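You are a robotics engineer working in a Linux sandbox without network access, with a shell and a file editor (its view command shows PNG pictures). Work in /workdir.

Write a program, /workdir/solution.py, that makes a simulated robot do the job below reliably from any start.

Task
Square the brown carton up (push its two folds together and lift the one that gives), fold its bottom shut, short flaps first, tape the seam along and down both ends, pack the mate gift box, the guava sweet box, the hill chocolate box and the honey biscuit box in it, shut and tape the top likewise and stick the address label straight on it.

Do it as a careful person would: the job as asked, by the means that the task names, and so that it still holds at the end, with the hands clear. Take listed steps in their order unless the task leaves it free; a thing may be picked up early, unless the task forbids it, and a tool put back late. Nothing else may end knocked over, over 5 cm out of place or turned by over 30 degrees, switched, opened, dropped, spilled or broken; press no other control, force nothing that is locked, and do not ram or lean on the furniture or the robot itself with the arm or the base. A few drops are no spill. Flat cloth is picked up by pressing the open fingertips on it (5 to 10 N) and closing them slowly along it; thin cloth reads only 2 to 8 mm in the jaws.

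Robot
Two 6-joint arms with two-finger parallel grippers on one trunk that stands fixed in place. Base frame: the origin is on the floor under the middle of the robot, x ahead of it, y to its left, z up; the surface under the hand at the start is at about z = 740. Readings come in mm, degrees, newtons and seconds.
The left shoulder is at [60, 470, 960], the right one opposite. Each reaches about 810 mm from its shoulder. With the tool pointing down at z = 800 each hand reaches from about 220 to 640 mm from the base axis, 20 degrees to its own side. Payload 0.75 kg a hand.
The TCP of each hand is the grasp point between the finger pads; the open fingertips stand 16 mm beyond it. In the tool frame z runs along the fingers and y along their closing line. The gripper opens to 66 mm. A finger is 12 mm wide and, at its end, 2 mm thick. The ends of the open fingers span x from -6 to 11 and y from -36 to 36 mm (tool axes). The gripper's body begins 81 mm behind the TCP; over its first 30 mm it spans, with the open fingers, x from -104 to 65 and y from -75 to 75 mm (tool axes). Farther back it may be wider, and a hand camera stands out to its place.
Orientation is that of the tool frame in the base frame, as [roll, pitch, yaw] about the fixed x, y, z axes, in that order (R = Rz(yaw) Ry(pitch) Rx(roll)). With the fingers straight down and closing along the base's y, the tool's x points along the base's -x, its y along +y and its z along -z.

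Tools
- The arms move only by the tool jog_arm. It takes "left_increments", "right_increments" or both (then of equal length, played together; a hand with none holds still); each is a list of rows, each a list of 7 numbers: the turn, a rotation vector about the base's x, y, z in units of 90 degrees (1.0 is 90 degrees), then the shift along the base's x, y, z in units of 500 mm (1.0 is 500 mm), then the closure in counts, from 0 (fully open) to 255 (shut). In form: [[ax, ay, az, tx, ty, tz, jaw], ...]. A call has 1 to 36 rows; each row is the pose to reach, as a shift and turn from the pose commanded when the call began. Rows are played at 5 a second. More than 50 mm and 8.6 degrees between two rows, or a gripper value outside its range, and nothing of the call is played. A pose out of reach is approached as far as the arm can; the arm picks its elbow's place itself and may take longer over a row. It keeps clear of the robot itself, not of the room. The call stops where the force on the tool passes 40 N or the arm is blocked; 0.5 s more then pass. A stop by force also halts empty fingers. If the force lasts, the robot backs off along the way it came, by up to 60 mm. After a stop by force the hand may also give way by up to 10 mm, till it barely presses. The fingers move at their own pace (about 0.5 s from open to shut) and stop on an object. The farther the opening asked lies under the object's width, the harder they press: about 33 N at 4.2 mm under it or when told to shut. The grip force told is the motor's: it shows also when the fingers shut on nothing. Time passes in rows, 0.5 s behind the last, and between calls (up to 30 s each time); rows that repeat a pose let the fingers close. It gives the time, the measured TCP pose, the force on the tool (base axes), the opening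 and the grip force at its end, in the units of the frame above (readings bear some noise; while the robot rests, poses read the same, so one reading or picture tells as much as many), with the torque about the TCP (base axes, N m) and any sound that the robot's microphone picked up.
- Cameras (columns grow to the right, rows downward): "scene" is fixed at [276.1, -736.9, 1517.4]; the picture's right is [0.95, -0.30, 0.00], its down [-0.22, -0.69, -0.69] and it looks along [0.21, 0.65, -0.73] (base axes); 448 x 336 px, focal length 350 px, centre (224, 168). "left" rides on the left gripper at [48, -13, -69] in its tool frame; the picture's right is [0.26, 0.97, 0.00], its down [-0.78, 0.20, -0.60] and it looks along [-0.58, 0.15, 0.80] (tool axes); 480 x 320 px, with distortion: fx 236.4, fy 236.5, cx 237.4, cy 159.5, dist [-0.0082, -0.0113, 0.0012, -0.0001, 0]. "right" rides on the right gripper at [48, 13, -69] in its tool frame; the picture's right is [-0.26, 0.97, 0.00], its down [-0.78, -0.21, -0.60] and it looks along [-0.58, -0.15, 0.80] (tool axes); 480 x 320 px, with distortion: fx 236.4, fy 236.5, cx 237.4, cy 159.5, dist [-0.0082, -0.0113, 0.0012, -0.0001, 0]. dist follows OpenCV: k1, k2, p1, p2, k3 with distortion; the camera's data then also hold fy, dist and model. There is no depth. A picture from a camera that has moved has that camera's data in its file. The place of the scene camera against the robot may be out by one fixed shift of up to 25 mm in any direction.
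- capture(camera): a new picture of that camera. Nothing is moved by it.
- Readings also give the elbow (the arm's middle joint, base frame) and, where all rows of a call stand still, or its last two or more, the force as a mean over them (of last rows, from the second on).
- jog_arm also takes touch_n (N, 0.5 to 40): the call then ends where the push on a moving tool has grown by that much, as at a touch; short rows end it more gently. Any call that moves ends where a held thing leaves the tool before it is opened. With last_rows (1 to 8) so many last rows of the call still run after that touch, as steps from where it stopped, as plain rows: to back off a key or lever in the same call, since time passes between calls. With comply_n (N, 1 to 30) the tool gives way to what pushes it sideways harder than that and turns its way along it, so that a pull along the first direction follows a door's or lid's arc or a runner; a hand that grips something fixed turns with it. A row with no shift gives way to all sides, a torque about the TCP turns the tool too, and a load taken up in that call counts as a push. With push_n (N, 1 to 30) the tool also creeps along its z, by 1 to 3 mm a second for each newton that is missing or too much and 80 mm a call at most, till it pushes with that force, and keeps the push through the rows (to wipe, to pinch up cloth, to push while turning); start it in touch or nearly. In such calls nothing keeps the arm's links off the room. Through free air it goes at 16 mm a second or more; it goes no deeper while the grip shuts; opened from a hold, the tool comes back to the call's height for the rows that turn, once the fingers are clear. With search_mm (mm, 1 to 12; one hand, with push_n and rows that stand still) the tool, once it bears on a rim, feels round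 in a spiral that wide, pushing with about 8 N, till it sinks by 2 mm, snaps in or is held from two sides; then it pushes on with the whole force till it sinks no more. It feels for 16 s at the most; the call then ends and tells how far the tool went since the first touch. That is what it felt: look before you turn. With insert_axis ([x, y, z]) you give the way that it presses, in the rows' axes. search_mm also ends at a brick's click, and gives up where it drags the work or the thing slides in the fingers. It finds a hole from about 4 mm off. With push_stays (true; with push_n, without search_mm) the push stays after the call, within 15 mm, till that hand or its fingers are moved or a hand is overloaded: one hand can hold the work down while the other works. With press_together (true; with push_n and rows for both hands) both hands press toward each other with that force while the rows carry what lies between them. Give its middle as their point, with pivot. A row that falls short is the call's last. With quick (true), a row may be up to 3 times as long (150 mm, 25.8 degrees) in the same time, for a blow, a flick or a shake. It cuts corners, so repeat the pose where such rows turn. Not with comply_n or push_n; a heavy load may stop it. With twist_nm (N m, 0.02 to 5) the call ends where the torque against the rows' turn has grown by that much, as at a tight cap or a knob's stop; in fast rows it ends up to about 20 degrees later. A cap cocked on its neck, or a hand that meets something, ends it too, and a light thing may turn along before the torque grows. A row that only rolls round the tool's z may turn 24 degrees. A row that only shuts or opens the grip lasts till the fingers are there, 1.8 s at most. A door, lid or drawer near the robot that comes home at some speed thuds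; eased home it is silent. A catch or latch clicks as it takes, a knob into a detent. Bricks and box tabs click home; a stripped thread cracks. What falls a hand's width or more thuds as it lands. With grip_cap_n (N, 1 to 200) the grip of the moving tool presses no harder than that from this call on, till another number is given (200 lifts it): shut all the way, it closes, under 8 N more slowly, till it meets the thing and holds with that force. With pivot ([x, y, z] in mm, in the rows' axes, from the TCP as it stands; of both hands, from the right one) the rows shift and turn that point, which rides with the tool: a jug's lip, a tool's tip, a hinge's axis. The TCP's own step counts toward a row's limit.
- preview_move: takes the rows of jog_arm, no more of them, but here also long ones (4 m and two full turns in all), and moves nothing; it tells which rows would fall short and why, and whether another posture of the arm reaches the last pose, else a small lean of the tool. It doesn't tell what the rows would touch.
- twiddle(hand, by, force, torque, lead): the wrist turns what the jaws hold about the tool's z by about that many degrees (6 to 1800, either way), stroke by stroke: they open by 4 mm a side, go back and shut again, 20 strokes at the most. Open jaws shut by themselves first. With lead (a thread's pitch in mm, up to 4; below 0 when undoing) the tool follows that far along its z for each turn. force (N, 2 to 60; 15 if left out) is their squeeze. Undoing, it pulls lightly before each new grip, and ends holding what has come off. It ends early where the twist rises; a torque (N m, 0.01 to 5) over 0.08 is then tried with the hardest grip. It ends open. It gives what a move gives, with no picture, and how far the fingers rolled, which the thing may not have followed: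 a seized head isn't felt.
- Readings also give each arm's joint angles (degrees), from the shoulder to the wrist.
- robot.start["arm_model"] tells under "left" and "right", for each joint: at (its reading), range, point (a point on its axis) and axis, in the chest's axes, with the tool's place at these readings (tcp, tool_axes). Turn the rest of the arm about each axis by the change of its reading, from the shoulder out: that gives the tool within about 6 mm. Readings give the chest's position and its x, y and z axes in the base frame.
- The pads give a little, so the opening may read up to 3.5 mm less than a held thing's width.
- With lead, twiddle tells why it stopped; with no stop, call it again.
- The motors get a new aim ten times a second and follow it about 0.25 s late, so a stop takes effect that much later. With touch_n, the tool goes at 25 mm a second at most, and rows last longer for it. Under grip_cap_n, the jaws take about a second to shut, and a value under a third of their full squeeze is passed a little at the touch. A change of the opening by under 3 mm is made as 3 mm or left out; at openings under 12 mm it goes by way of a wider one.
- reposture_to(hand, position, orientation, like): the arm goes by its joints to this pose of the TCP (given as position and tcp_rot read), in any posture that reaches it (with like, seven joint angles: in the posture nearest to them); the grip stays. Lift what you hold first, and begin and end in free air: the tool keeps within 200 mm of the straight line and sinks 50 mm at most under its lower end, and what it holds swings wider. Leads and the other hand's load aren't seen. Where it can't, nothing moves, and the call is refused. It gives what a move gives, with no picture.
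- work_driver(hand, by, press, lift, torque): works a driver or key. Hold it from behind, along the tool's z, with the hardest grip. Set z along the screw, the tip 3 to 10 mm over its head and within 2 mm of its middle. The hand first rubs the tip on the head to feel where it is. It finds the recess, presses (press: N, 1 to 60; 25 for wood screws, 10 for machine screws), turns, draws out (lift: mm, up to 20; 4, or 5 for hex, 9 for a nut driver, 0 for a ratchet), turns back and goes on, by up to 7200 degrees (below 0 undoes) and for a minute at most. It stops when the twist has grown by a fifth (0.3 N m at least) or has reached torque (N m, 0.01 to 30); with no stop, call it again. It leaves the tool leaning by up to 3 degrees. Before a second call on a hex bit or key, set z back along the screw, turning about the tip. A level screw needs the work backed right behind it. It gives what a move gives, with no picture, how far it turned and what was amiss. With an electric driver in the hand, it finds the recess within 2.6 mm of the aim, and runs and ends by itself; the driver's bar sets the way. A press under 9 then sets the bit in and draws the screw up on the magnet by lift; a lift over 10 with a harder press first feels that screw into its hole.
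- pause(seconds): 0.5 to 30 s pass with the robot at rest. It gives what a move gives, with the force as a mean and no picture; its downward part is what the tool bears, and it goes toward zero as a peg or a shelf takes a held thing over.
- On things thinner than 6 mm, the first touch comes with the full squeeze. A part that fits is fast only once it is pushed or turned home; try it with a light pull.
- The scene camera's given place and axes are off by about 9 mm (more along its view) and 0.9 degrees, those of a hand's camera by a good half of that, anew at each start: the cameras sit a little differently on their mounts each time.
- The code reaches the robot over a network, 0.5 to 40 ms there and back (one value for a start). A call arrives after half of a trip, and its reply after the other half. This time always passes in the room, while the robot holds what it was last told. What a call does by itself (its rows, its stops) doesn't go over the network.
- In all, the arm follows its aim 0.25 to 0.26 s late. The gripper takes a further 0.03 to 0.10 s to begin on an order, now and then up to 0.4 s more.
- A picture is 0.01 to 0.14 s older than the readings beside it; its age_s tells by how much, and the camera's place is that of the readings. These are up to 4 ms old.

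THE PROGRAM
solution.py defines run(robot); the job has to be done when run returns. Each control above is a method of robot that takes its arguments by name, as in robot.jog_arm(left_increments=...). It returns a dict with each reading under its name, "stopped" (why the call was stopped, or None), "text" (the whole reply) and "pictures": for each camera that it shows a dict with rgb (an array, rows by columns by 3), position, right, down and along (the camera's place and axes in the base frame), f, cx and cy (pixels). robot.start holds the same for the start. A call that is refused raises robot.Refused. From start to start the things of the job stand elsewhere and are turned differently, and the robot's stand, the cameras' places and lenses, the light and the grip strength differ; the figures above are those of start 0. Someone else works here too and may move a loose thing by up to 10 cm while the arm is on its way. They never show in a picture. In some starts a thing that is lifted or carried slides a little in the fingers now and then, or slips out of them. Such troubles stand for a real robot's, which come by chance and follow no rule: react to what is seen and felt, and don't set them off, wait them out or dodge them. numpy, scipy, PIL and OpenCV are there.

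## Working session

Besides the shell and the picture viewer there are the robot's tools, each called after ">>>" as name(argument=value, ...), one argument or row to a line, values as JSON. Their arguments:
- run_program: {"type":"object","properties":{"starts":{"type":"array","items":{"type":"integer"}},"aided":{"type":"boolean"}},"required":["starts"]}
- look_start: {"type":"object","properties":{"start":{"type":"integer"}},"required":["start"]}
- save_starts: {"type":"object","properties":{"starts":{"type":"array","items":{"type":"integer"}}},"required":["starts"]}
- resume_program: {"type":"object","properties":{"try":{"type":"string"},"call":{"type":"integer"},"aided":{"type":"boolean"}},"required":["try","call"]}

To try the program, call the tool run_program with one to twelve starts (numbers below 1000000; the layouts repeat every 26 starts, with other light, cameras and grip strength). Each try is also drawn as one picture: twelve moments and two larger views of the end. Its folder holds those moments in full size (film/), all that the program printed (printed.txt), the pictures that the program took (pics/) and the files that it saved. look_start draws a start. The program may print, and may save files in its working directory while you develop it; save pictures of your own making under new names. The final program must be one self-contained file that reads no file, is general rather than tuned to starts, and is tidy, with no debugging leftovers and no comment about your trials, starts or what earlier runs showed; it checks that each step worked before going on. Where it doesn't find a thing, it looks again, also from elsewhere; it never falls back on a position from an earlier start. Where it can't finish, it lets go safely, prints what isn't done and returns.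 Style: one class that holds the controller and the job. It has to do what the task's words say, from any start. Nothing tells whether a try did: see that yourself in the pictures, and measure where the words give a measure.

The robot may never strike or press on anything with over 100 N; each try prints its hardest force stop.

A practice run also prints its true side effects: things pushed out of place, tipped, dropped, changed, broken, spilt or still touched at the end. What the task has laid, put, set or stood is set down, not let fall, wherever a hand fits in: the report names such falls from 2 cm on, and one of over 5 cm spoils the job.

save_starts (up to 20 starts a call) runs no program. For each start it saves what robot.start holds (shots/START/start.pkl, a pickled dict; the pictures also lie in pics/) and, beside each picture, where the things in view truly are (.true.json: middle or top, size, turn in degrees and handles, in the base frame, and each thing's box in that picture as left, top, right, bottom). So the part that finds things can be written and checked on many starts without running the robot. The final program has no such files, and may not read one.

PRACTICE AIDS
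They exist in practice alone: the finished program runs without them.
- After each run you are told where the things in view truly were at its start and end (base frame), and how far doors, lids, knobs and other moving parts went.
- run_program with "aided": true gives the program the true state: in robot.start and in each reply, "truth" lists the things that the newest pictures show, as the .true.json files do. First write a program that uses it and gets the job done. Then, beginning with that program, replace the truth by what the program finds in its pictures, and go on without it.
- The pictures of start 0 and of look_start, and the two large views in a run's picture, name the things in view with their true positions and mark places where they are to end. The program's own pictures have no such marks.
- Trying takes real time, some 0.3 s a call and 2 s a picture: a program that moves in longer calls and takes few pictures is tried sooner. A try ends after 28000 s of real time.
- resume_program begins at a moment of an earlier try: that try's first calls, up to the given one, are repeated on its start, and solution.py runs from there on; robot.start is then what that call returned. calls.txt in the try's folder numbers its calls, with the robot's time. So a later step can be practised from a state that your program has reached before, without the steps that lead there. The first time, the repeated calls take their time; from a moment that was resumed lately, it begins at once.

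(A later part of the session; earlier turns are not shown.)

```bash
cd /workdir; ls; wc -l src/*; cat src/a_head.py
```

```text
__pycache__
build.sh
calib.py
calib2.py
calib3.py
calres.pkl
calres2.pkl
cam.py
colst.py
colst2.py
dev.py
devrun.py
dry.py
fric.py
job.py
kin.py
mont.py
pics
runs
sag.py
sag2.py
shots
solution.py
src
start0
t_cal.py
tr.py
view
vis.py
vw.py
  250 src/a_head.py
  205 src/b_move.py
  136 src/c_see.py
  234 src/d_start.py
   12 src/z_tail.py
  837 total
"""Makes up, packs, tapes and labels a carton with two arms.

Lengths are in mm and angles in degrees. A pose is (TCP position, tool axes, opening).
The carton's own axes are `along` its seam, toward the robot, and `across` it, toward the left.
"""
import itertools
import re
from types import SimpleNamespace

import cv2
import numpy as np
from scipy.spatial.transform import Rotation

X, Y, Z = np.eye(3)
HANDS = LEFT, RIGHT = 'left', 'right'
SIDE = {LEFT: -1, RIGHT: 1}

# The robot.
SHOULDER = {LEFT: np.array([60.0, 470, 960]), RIGHT: np.array([60.0, -470, 960])}
UPPER_ARM, ELBOW_CRANK, FOREARM, WRIST, REACH = 305.9, 11.31, 300.0, 199.7, 590.0
JOINT_LOW = np.array([-175, -104, 33, -175, -105, -175])
JOINT_HIGH = np.array([175, 70, 178, 175, 126, 175])
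OPEN, FINGERTIP, DROOP = 66.0, 16.0, 6.0
# Spread of an arm's faults: joint zeros, place of the arm, place and turn of its camera.
FAULT_SPREAD = np.array([1, .4, .4, 3, 1.5, 3, 3, 3, 3, 3.5, 3.5, 3.5, .5, .5, .5])
EDGE_NOISE, CELL = 2.0, 4

# The things.
TABLE = 740.0
HALF_LENGTH, HALF_WIDTH, WALL, FLAP = 122.0, 87.0, 101.0, 86.0
BOXES = {'mate gift box': ('green', (105, 55, 40)), 'guava sweet box': ('red', (90, 54, 34)),
         'hill chocolate box': ('purple', (100, 48, 26)), 'honey biscuit box': ('yellow', (85, 55, 40))}
LABEL, LABEL_HEIGHT = (114, 76), 75
HANDLE, HUB, ROLLER = np.array([-52, -17, 0.0]), np.array([37, 10.5, 0]), np.array([141.5, -50.5, 0])
# Where both arms reach the carton well, as (x, y, yaw of `across`).
WORK_SPOT, TURN_SPOT, PACK_SPOT = (365, -95, 60), (375, -60, 85), (360, -25, 85)
# For each box: its place along the seam, the tool's lean toward the robot, and where along the box it is held.
STACKS = {'mate gift box': (-52, 30, 0), 'hill chocolate box': (-52, 30, 0),
          'guava sweet box': (60, -3, -18), 'honey biscuit box': (60, -3, -18)}
# Colours as log(red / green) and log(blue / green), less those of the table.
TINTS = [('table', 0, 0), ('table', .07, -.09), ('table', -.05, .07), ('grey', .17, .22), ('grey', .1, .36),
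         ('green', -.27, -.2), ('red', 1.1, .27), ('red', .75, .27), ('purple', .48, .68),
         ('yellow', .3, -.5), ('yellow', .5, -.7), ('card', .38, -.06), ('card', .53, -.2),
         ('orange', .8, -.15), ('orange', .8, -.55)]


def vec(*parts):
    return np.array(parts, float)


def norm(v):
    return float(np.linalg.norm(v))


def unit(v):
    return v / (norm(v) + 1e-12)


def wrap(angle, period=360):
    return (angle + period / 2) % period - period / 2


def sin(angle):
    return np.sin(np.radians(angle))


def cos(angle):
    return np.cos(np.radians(angle))


def heading(yaw):
    return vec(cos(yaw), sin(yaw), 0)


def yaw_of(v):
    return np.degrees(np.arctan2(v[1], v[0]))


def turn(rotation_vector):
    return cv2.Rodrigues(np.radians(rotation_vector))[0]


def turn_of(matrix):
    return Rotation.from_matrix(matrix).as_rotvec(degrees=True)


def axes(z, x):
    """Tool axes with the fingers along z and the camera's side toward x."""
    z = unit(z)
    y = unit(np.cross(z, x))
    return np.column_stack([np.cross(y, z), y, z])


def leaning(camera_side, *leans):
    """Axes of a tool that points down and leans by each (direction, angle)."""
    return axes(-Z - sum(way * sin(angle) / cos(angle) for way, angle in leans), camera_side)


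def tips_at(point, tool, opening, side=0):
    """The pose with the fingertips' middle (or, by `side`, one fingertip) at a point."""
    return point - tool @ vec(0, side * opening / 2, FINGERTIP), tool, opening


def shifted(pose, shift=0, opening=None):
    return pose[0] + shift, pose[1], pose[2] if opening is None else opening


def backed(pose, distance, opening=None):
    return shifted(pose, -distance * pose[1][:, 2], opening)


def between(a, b, share):
    return a[0] + (b[0] - a[0]) * share, turn(turn_of(b[1] @ a[1].T) * share) @ a[1], b[2]


def steps(a, b, step, swing):
    return max(norm(b[0] - a[0]) / step, norm(turn_of(b[1] @ a[1].T)) / swing)


def watching(hand, eye, target, roll=0, opening=OPEN):
    """The pose from which a hand's camera sees a target just clear of the fingertips."""
    tool = axes(target - eye, (SHOULDER[hand] - eye) * (1, 1, 0) - 400 * Z) @ turn(Z * roll) @ turn(Y * 22)
    return eye - tool @ vec(48, 13 * SIDE[hand], -69), tool, opening


def forward(hand, q):
    """TCP, tool axes and elbow at these joint angles."""
    side = SIDE[hand]
    upper = turn(Z * side * q[0]) @ turn(Y * (q[1] + ELBOW_CRANK))
    lower = upper @ turn(Y * (q[2] - ELBOW_CRANK))
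    tool = lower @ turn(Z * side * q[3]) @ turn(Y * q[4]) @ turn(Z * side * q[5])
    elbow = SHOULDER[hand] + upper[:, 2] * UPPER_ARM
    return elbow + lower[:, 2] * FOREARM + tool[:, 2] * WRIST, tool, elbow


def inverse(hand, pose, flipped=False):
    """Joint angles for a pose; the arm is stretched toward one that is out of reach."""
    side = SIDE[hand]
    wrist = pose[0] - pose[1][:, 2] * WRIST - SHOULDER[hand]
    bend = np.degrees(np.arccos(np.clip((wrist @ wrist - UPPER_ARM ** 2 - FOREARM ** 2)
                                        / (2 * UPPER_ARM * FOREARM), -1, 1)))
    lean = yaw_of((wrist[2], norm(wrist[:2]))) - yaw_of((UPPER_ARM + FOREARM * cos(bend), FOREARM * sin(bend)))
    m = (turn(Z * yaw_of(wrist)) @ turn(Y * (lean + bend))).T @ pose[1]
    roll, pitch, spin = yaw_of(m[:, 2]), np.degrees(np.arccos(np.clip(m[2, 2], -1, 1))), yaw_of((-m[2, 0], m[2, 1]))
    if flipped:
        roll, pitch, spin = wrap(roll + 180), -pitch, wrap(spin + 180)
    return vec(side * yaw_of(wrist), lean - ELBOW_CRANK, bend + ELBOW_CRANK, side * roll, pitch, side * spin)


def leeway(hand, pose, flipped=False):
    """Degrees between a pose and the nearest joint limit; below zero it is out of reach."""
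    q = inverse(hand, pose, flipped)
    spare = REACH - norm(pose[0] - pose[1][:, 2] * WRIST - SHOULDER[hand])
    return min((q - JOINT_LOW).min(), (JOINT_HIGH - q).min(), spare / 2)


def hull(opening):
    """Points on the outside of the gripper, in tool axes."""
    points = [(x * (6 + .325 * d), y * (opening / 2 + 2 + .46 * d), d)
              for d in (0, 15, 30, 50, 75) for x in (-1, 1) for y in (-1, 1)]
    points += itertools.product((-22, 22), (-75, -38, 0, 38, 75), (97, 121))
    points += itertools.product((-120, -85, -50), (-25, 25), (111, 156))
    points += itertools.product((45, 70), (-30, 30), (80, 125))
    points += itertools.product((-30, 30), (-30, 30), (160, 200, 240))
    return np.array(points) * (1, 1, -1) + Z * FINGERTIP


def block(foot, yaw, size):
    """An upright block as (middle, axes, half size)."""
    return vec(*foot) + Z * size[2] / 2, turn(Z * yaw), vec(*size) / 2


def clearance(points, blocks):
    """Least distance from points to blocks, negative inside."""
    return min((np.abs((points - middle) @ frame) - half).max(1).min() for middle, frame, half in blocks)


def quad(corner, a, b):
    return np.array([corner, corner + a, corner + a + b, corner + b])


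def plate(middle, a, b):
    return quad(middle - a / 2 - b / 2, a, b)


def faces(middle, frame, half):
    """The top and the sides of a block."""
    a, b, c = (frame * half).T
    return np.array([plate(middle + c, 2 * a, 2 * b)] + [plate(middle + s * u, 2 * v, 2 * c)
                                                         for u, v in ((a, b), (b, a)) for s in (-1, 1)])


def flat_shape(x, y, yaw):
    """The flat carton, by the middle of its left fold and the way to the right one."""
    fold, u, w = vec(x, y, TABLE), heading(yaw), heading(yaw + 90)
    sheets = (2, 170, 267, 10.5), (170, 410, 275, 13), (2, 240, 274, 3), (240, 410, 267, 6)
    return np.array([plate(fold + u * (a + b) / 2 + Z * z, u * (b - a), w * width) for a, b, width, z in sheets])


def tube_shape(x, y, yaw, angle):
    """The opened carton on its side, given like the flat one, with the angle at its right foot."""
    u, w = heading(yaw), heading(yaw + 90)
    foot, floor, wall = vec(x, y, TABLE + 2), u * 2 * HALF_LENGTH, (u * cos(angle) + Z * sin(angle)) * 2 * HALF_WIDTH
    return np.array([plate(foot + floor / 2 + k * (wall + 2 * Z), floor, w * 275) for k in (0, 1)]
                    + [plate(foot + wall / 2 + k * floor + (4 * k - 2) * u, wall, w * 267) for k in (0, 1)])


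def carton_shape(rim, x, y, yaw, shear, near, far, back, front):
    """The standing carton, with its flaps folded in by the four angles."""
    a, b, quads = heading(yaw + 90) * (HALF_LENGTH + 1.5), heading(yaw + shear) * (HALF_WIDTH + 1.5), []
    for out, side, top, angle in (a, b, rim - 4, near), (-a, b, rim - 4, far), (b, a, rim, back), (-b, a, rim, front):
        inward = unit(np.cross(np.cross(out, side), side))
        quads.append(quad(vec(x, y, TABLE) + out - side, 2 * side, Z * (top - TABLE)))
        width = side - 3 * unit(side)
        quads.append(quad(vec(x, y, top) + out - width, 2 * width, FLAP * (Z * cos(angle) + inward * sin(angle))))
    return np.array(quads)


def gun_shape(origin, frame):
    """The red parts of the tape gun: its handle and the hub of the roll."""
    rim = [HUB + 36 * heading(a) + 27 * Z for a in range(0, 360, 20)]
    hub = [[HUB + 27 * Z, rim[k - 2], rim[k - 1], rim[k]] for k in range(0, 18, 2)]
    return np.vstack([faces(vec(-93, -17, 0), np.eye(3), vec(60, 11, 15)), hub]) @ frame.T + origin


def outline(quads, shape):
    """Points on the outline of quads in a picture, as (face, edge, share of it, outward normal)."""
    sides = np.roll(quads, -1, 1) - quads
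    length = np.linalg.norm(sides, axis=2)
    counts = np.clip(length // 5, 1, 60).astype(int).ravel()
    face, edge = np.divmod(np.repeat(np.arange(len(counts)), counts), 4)
    share = np.concatenate([(np.arange(n) + .5) / n for n in counts])
    point = quads[face, edge] + share[:, None] * sides[face, edge]
    normal = sides[face, edge][:, ::-1] * (1, -1) / (length[face, edge, None] + 1e-9)

    def covered(p):
        offset = p[:, None, None] - quads
        cross = sides[..., 0] * offset[..., 1] - sides[..., 1] * offset[..., 0]
        return ((cross > 0).all(2) | (cross < 0).all(2)).any(1)

    ahead, behind = covered(point + .4 * normal), covered(point - .4 * normal)
    keep = (ahead != behind) & (point > 5).all(1) & (point < vec(shape[1], shape[0]) - 6).all(1)
    return face[keep], edge[keep], share[keep], (normal * np.where(ahead, -1, 1)[:, None])[keep]


def sample(image, pixels):
    pixels = pixels.astype(np.float32)
    return cv2.remap(image, pixels[..., 0], pixels[..., 1], cv2.INTER_LINEAR)
```

```bash
cd /workdir; cat src/b_move.py src/c_see.py
```

```text
class CartonJob:
    """The controller and the job. A step that cannot be done raises RuntimeError."""

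    def __init__(self, robot):
        self.robot, self.now = robot, robot.start
        self.fault = {h: np.zeros(15) for h in HANDS}
        self.aim = {h: self.read(h) for h in HANDS}
        self.goal = dict(self.aim)
        self.lead = {h: (np.zeros(3), np.eye(3)) for h in HANDS}
        self.load = {h: np.zeros((0, 3)) for h in HANDS}
        self.table_tint = {h: vec(-.18, -.22) for h in HANDS}
        self.cells = np.stack(np.broadcast_arrays(*np.mgrid[140:800:CELL, -820:520:CELL], TABLE), -1)
        self.obstacles = {'table': block((400, 0, TABLE - 100), 0, (2000, 3000, 100)),
                          'stand': block((0, 0, 0), 0, (380, 1300, 833))}
        self.floor = self.tabletop = self.flat = self.carton = self.gun = self.gun_home = self.label = None
        self.boxes, self.heard = {}, ''

    # Moving

    def joints(self, hand):
        return np.delete(self.now[hand + '_joint angles'], 2)

    def read(self, hand):
        """The pose that the motors tell."""
        tool = Rotation.from_euler('xyz', self.now[hand + '_tcp_rot'], degrees=True).as_matrix()
        return vec(*self.now[hand + '_position']), tool, self.now[hand + '_grip_width']

    def flipped(self, hand):
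        return self.joints(hand)[4] < 0

    def corrected(self, hand, pose, sign, flipped=None):
        """Turns a motor pose into the true one (sign 1), or a true one into the motors' (sign -1)."""
        fault = sign * self.fault[hand]
        q = inverse(hand, pose, self.flipped(hand) if flipped is None else flipped)
        (a, a_tool, _), (b, b_tool, _) = forward(hand, q), forward(hand, q + fault[:6])
        return pose[0] + b - a + fault[6:9], b_tool @ a_tool.T @ pose[1], pose[2]

    def pose(self, hand):
        return self.corrected(hand, self.read(hand), 1)

    def tips(self, hand, side=0):
        position, tool, opening = self.pose(hand)
        return position + tool @ vec(0, side * opening / 2, FINGERTIP)

    def lag(self, hand):
        return self.goal[hand][0] - self.pose(hand)[0]

    def force(self, hand):
        return vec(*self.now.get(hand + '_mean force', self.now[hand + '_force']))

    def holds(self, hand, width, play=5):
        return abs(self.read(hand)[2] + 1 - width) < play

    def send(self, rows, **options):
        """Plays rows of motor poses. Returns why it stopped: None, 'touch', 'slip' or 'jam'."""
        count = max(map(len, rows.values()))
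        rows = {h: r + r[-1:] * (count - len(r)) for h, r in rows.items()}
        for first in range(0, count, 36):
            part = {h: [self.aim[h]] + r[first:first + 36] for h, r in rows.items()}
            increments = {h + '_increments': [np.r_[turn_of(tool @ r[0][1].T) / 90, (position - r[0][0]) / 500,
                                                    np.clip(255 * (1 - opening / OPEN), 0, 255)].tolist()
                                              for position, tool, opening in r[1:]] for h, r in part.items()}
            self.now = self.robot.jog_arm(**increments, **options)
            self.heard += ' '.join(re.findall('heard:.*', self.now['text']))
            self.aim.update({h: r[-1] for h, r in part.items()})
            why = self.now['stopped']
            if why:
                row = re.search(r'row (\d+)', why)
                for hand, r in part.items():
                    k = int(np.clip(int(row.group(1)) if row else 1, 1, len(r) - 1))
                    self.stopped(hand, r[k - 1], r[k], "row's line" in why)
                return 'touch' if 'as was asked' in why else 'slip' if 'held thing' in why else 'jam'
        return None

    def stopped(self, hand, before, after, on_line):
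        """Takes up the robot's own aim after it has stopped between two rows."""
        read, way = self.read(hand), after[0] - before[0]
        if on_line:
            aim = before[0] + way * ((read[0] - before[0]) @ way) / max(way @ way, 1e-6), after[1], after[2]
        else:
            aim = read[0], read[1], after[2]
        self.aim[hand] = shifted(aim, -DROOP * Z * (1 - on_line * (1 - unit(way)[2] ** 2)))
        self.lead[hand] = np.zeros(3), np.eye(3)
        self.goal[hand] = self.corrected(hand, self.aim[hand], 1)

    def move(self, ways, step=30, swing=7, hold=0, **options):
        """Takes the hands in straight lines, and together, through their lists of poses."""
        rows, last = {h: [] for h in ways}, dict(self.aim)
        for poses in zip(*ways.values()):
            aims = {h: self.corrected(h, (p[0] + self.lead[h][0], self.lead[h][1] @ p[1], p[2]), -1)
                    for h, p in zip(ways, poses)}
            count = max(1, int(np.ceil(max(steps(last[h], aims[h], step, swing) for h in ways))))
            for h in ways:
                rows[h] += [between(last[h], aims[h], (k + 1) / count) for k in range(count)]
            last = aims
        self.goal.update({h: way[-1] for h, way in ways.items()})
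        return self.send({h: r + r[-1:] * hold for h, r in rows.items()}, **options)

    def go(self, hand, *poses, **options):
        return self.move({hand: poses}, **options)

    def grip(self, hands, opening, **options):
        return self.move({h: [shifted(self.goal[h], 0, opening)] for h in hands}, **options)

    def correct_lead(self, hand, gain=1.0, limit=45):
        shift, twist = self.lead[hand]
        shift = shift + gain * self.lag(hand)
        miss = turn_of(self.goal[hand][1] @ self.pose(hand)[1].T)
        self.lead[hand] = unit(shift) * min(norm(shift), limit), turn(miss * (gain == 1)) @ twist

    def settle(self, hands, tolerance=2.0, tries=3):
        """Makes up for the soft joints until the hands stand at their goals."""
        for _ in range(tries):
            if max(norm(self.lag(h)) for h in hands) < tolerance:
                return
            for h in hands:
                self.correct_lead(h)
            self.move({h: [self.goal[h]] for h in hands})

    def follow(self, ways, gain=.6, limit=30):
        """Leads the hands through poses against a load, pose by pose. Returns whether they got through."""
        for poses in zip(*ways.values()):
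            stop = self.move({h: [p] for h, p in zip(ways, poses)}, step=12)
            if stop == 'jam' or max(norm(self.force(h)) for h in ways) > limit:
                return False
            for h in ways:
                self.correct_lead(h, gain)
        return True

    def drop_lead(self, *hands):
        self.lead.update({h: (np.zeros(3), np.eye(3)) for h in hands})

    def body(self, hand, pose):
        """Points on the gripper, its load and the underside of the forearm."""
        forearm = np.linspace(pose[0] - pose[1][:, 2] * WRIST, forward(hand, inverse(hand, pose))[2], 5) - 30 * Z
        return np.vstack([np.vstack([hull(pose[2]), self.load[hand]]) @ pose[1].T + pose[0], forearm])

    def blocks(self, *without):
        return [b for name, b in self.obstacles.items() if name not in without]

    def route(self, hand, start, end, opening, blocks):
        """Joint angles along a free way between two sets of them, lifted as little as needed."""
        def lifted(q, angle):
            up = forward(hand, q - vec(0, angle, 0, 0, 0, 0))
            pose = up[0] + (forward(hand, q)[1] - up[1])[:, 2] * WRIST, forward(hand, q)[1]
            return np.clip(inverse(hand, pose, q[4] < 0), JOINT_LOW, JOINT_HIGH)

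        best = None
        for rise, fall in (0, 0), (10, 0), (0, 10), (10, 10), (20, 8), (8, 20), (20, 20), (32, 15), (15, 32), (35, 35):
            knots = [start] + [lifted(q, a) for q, a in ((start, rise), (end, fall)) if a] + [end]
            way = np.vstack([start] + [np.linspace(a, b, 2 + int(np.abs(b - a).max() / 3))[1:]
                                       for a, b in zip(knots, knots[1:])])
            poses = [(*forward(hand, q)[:2], opening) for q in way]
            gaps = np.array([clearance(self.body(hand, p), blocks) for p in poses])
            gone = np.cumsum([0] + [norm(a[0] - b[0]) for a, b in zip(poses, poses[1:])])
            spare = (gaps - np.minimum(22, np.minimum(gaps[0] + gone / 8, gaps[-1] + (gone[-1] - gone) / 8))).min()
            if best is None or spare > best[0] + 2:
                best = spare, way
            if spare > -4:
                break
        return best[1]

    def travel(self, ways, step=75, swing=16, hold=1):
        """Takes the hands quickly by their joints through lists of poses, round what is in the way."""
        rows = {}
        for hand, way in ways.items():
            blocks, flipped = self.blocks(), self.flipped(hand)
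            for other in set(HANDS) - set(ways):
                position, tool, _ = self.pose(other)
                blocks.append((position + tool @ vec(-20, 0, -140), tool, vec(95, 70, 70)))
            last, poses, q = self.aim[hand], [], inverse(hand, self.aim[hand], flipped)
            for pose in way:
                if leeway(hand, pose, flipped) < -8:
                    raise RuntimeError(f'the {hand} hand does not reach {pose[0].round()}')
                route = self.route(hand, q, inverse(hand, self.corrected(hand, pose, -1), flipped), pose[2], blocks)
                fine = [(*forward(hand, a + (b - a) * k / 3)[:2], pose[2]) for a, b in zip(route, route[1:]) for k in (1, 2, 3)]
                for this, following in zip(fine, fine[1:] + [None]):
                    if following is None or steps(last, following, step, swing) > 1:
                        poses.append(last := this)
                q = route[-1]
            rows[hand] = poses + poses[-1:] * hold
            self.goal[hand] = way[-1]
        self.drop_lead(*ways)
        stop = self.send(rows, quick=True)
        if stop == 'jam':
            raise RuntimeError('an arm was stopped on its way')
        return stop

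    def repose(self, hand, pose, flipped):
        """Goes to a pose in free air, with the wrist bent the other way if need be."""
        if flipped == self.flipped(hand):
            self.travel({hand: [pose]})
            return
        aim = self.corrected(hand, shifted(pose, DROOP * Z), -1, flipped)
        self.now = self.robot.reposture_to(
            hand=hand, position=aim[0].tolist(), like=np.insert(inverse(hand, aim, flipped), 2, 0).tolist(),
            orientation=Rotation.from_matrix(aim[1]).as_euler('xyz', degrees=True).tolist())
        if self.now['stopped']:
            raise RuntimeError('an arm was stopped on its way')
        self.drop_lead(hand)
        self.aim[hand], self.goal[hand] = shifted(aim, -DROOP * Z, self.aim[hand][2]), pose

    def resting(self, hand):
        return watching(hand, vec(300, -SIDE[hand] * 330 - 70, 1180), vec(380, -90, 830))

    # Seeing

    def look(self, hand):
        """A picture from a hand's camera, with a mask for each colour."""
        reply = self.robot.capture(camera=hand)
        return self.view_of(hand, reply['pictures'][hand], self.joints(hand), self.read(hand))

    def view_of(self, hand, shot, joints, pose):
        lens = np.array([[shot['f'], 0, shot['cx']], [0, shot.get('fy', shot['f']), shot['cy']], [0, 0, 1]])
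        rgb = cv2.undistort(shot['rgb'], lens, vec(*shot.get('dist', [0] * 5))).astype(np.float32)
        view = SimpleNamespace(hand=hand, lens=lens, rgb=rgb, joints=joints, eye=vec(*shot['position']),
                               axes=np.column_stack([shot['right'], shot['down'], shot['along']]))
        fingers = np.zeros(rgb.shape[:2], np.uint8)
        for side in (-1, 1):
            corners = [vec(x * (8 + .325 * d), side * (pose[2] / 2 - 2 + y * (6 + .46 * d)), FINGERTIP + 2 - d)
                       for d in (0, 72) for x in (-1, 1) for y in (0, 1)]
            pixels = self.project(view, corners @ pose[1].T + pose[0], np.zeros(15))
            cv2.fillConvexPoly(fingers, cv2.convexHull(pixels.astype(np.int32)), 1)
        smooth = cv2.GaussianBlur(rgb, (0, 0), .7)
        light = np.log(smooth + 8)
        tint = light[..., ::2] - light[..., 1:2]
        table = (np.abs(tint - self.table_tint[hand]).max(2) < .13) & (tint.max(2) < -.06) & (smooth[..., 1] > 50)
        if table.mean() > .05:
            self.table_tint[hand] = np.median(tint[table], 0)
        tint = tint - self.table_tint[hand].astype(np.float32)
        nearest = np.argmin([(tint[..., 0] - r) ** 2 + (tint[..., 1] - b) ** 2 for _, r, b in TINTS], 0)
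        names = [name for name, _, _ in TINTS]
        nearest[(smooth.max(2) < 24) | (fingers > 0) & (smooth.max(2) < 90)] = names.index('grey')
        masks = {name: (np.array(names) == name)[nearest].astype(np.float32) for name in set(names)}
        masks['white'] = masks['grey'] * (smooth.min(2) > 150)
        masks['hidden'] = cv2.morphologyEx(masks['grey'] - masks['white'], cv2.MORPH_OPEN, np.ones((4, 4)))
        for name, size in ('card', 5), ('white', 7), ('red', 7), ('purple', 7), ('yellow', 7), ('green', 11):
            solid = cv2.medianBlur(masks[name], 3)
            masks[name] = cv2.morphologyEx(solid, cv2.MORPH_CLOSE, cv2.getStructuringElement(cv2.MORPH_ELLIPSE, (size, size)))
        view.masks = masks
        return view

    def camera(self, view, fault=None):
        """The true place and axes of the camera that took a view."""
        fault = self.fault[view.hand] if fault is None else fault
        read, tool, _ = forward(view.hand, view.joints)
        true, true_tool, _ = forward(view.hand, view.joints + fault[:6])
        eye = true + fault[6:9] + true_tool @ ((view.eye - read) @ tool + fault[9:12])
        return eye, true_tool @ tool.T @ view.axes @ turn(fault[12:])

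    def project(self, view, points, fault=None):
        eye, frame = self.camera(view, fault)
        rays = (points - eye) @ frame @ view.lens.T
        return rays[..., :2] / np.maximum(rays[..., 2:], 1)

    def floor_map(self, views, colour, height):
        """Per cell of the table: 1 where the views show the colour at that height, -1 where another, 0 if hidden."""
        votes, weights = 0, 1e-3
        for view in views:
            pixels = self.project(view, self.cells + Z * height)
            rays = self.cells + Z * height - view.eye
            seen = sample(1 - view.masks['hidden'] * (.7 if colour == 'white' else 1), pixels)
            seen = seen * (rays[..., 2] ** 2 / (rays ** 2).sum(2)) ** 2
            votes, weights = votes + seen * (2 * sample(view.masks[colour], pixels) - 1), weights + seen
        return (votes / (weights + .05)).astype(np.float32)

    def scan(self, views, colour, height, size, yaws, allowed=True):
        """Where a level rectangle of a colour fits best, as (x, y, yaw) and a score up to 1."""
        chart, best = self.floor_map(views, colour, height), (None, -1)
        half = int(np.hypot(*size) / 2 / CELL) + 6
        grid = np.stack(np.mgrid[-half:half + 1, -half:half + 1], -1) * CELL
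        for yaw in yaws:
            out = (np.abs(grid @ turn(Z * yaw)[:2, :2]) - vec(*size) / 2).max(2)
            inner, rim = out < 0, (out > 3) & (out < 22)
            score = cv2.filter2D(chart, -1, (.6 * inner / inner.sum() - .4 * rim / rim.sum()).astype(np.float32),
                                 borderType=cv2.BORDER_CONSTANT) * allowed
            if score.max() > best[1]:
                best = vec(*self.cells[np.unravel_index(score.argmax(), score.shape)][:2], yaw), score.max()
        return best

    def edges(self, view, colour, quads, reach):
        """Seeks the colour's edge across the model's outline: which points, their normals and where it was found."""
        face, edge, share, normal = outline(self.project(view, quads), view.rgb.shape)
        if not len(face):
            return None
        start = self.project(view, quads[face, edge] * (1 - share[:, None]) + quads[face, (edge + 1) % 4] * share[:, None])
        steps = np.arange(-reach - 4, reach + 4.1, .5)
        lines = start[:, None] + steps[:, None] * normal[:, None]
        total = np.cumsum(sample(view.masks[colour], lines), 1)
        fall, where = (2 * total[:, 8:-8] - total[:, :-16] - total[:, 16:]) / 8, steps[8:-8] + .25
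        best = np.argmax(fall - .25 * np.abs(where) / reach, 1)
        shades = sample(view.rgb, lines)
        slope = np.linalg.norm(shades[:, 2:] - shades[:, :-2], axis=2) ** 3 * (np.abs(steps[1:-1] - where[best, None]) < 1.8)
        found = start + normal * (slope @ steps[1:-1] / (slope.sum(1) + 1e-9))[:, None]
        shown = 1 - view.masks['hidden'] * (colour != 'white')
        good = (fall.max(1) > .55) & (sample(shown, (found + 4 * normal)[None])[0] > .5)
        open_view = sample(shown, (start + 4 * normal)[None])[0] > .5
        return SimpleNamespace(view=view, face=face[good], edge=edge[good], share=share[good, None],
                               normal=normal[good], found=found[good], expected=(open_view | good).sum())

    def fit(self, views, model, guess, spread, reaches=(14, 8, 4, 3), calibrate=False):
        """Fits a model, which gives (colour, quads) pairs, to the outlines in the views.

        With `calibrate` the arms' faults are fitted along with it. Returns the values, their
        uncertainty, and the share of the outline in view that agrees."""
        n = len(guess)
        prior, spread = vec(*guess), vec(*spread)
        values = prior.copy()
        if calibrate:
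            prior, spread = np.r_[prior, np.zeros(30)], np.r_[spread, FAULT_SPREAD, FAULT_SPREAD]
            values = np.r_[values, self.fault[LEFT], self.fault[RIGHT]]

        def faults(v):
            return dict(zip(HANDS, v[n:].reshape(2, -1))) if calibrate else self.fault

        def misses(v):
            parts, fault, out = model(v[:n]), faults(v), []
            for k, m in marks:
                quads = parts[k][1]
                points = quads[m.face, m.edge] * (1 - m.share) + quads[m.face, (m.edge + 1) % 4] * m.share
                out.append(((self.project(m.view, points, fault[m.view.hand]) - m.found) * m.normal).sum(1))
            return np.concatenate(out)

        for reach in reaches:
            marks = [(k, self.edges(view, colour, quads, reach))
                     for view in views for k, (colour, quads) in enumerate(model(values[:n]))]
            marks = [(k, m) for k, m in marks if m]
            if sum(len(m.face) for _, m in marks) < 8:
                return values[:n], spread[:n], 0
            miss = left = misses(values)
            slope = np.array([misses(values + step) - miss for step in np.eye(len(values)) * .02]).T / .02
            for scale in (reach, reach / 2, reach / 4, reach / 4):
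                weighted = slope.T / (1 + (left / scale) ** 2) / EDGE_NOISE ** 2
                information = weighted @ slope + np.diag(spread ** -2.0)
                step = -np.linalg.solve(information, weighted @ miss + (values - prior) / spread ** 2)
                left = miss + slope @ step
            values = values + step
            self.fault = faults(values)
        agree = (np.abs(left) < 2).sum() / sum(m.expected for _, m in marks)
        return values[:n], np.sqrt(np.diag(np.linalg.inv(information)))[:n], agree
```

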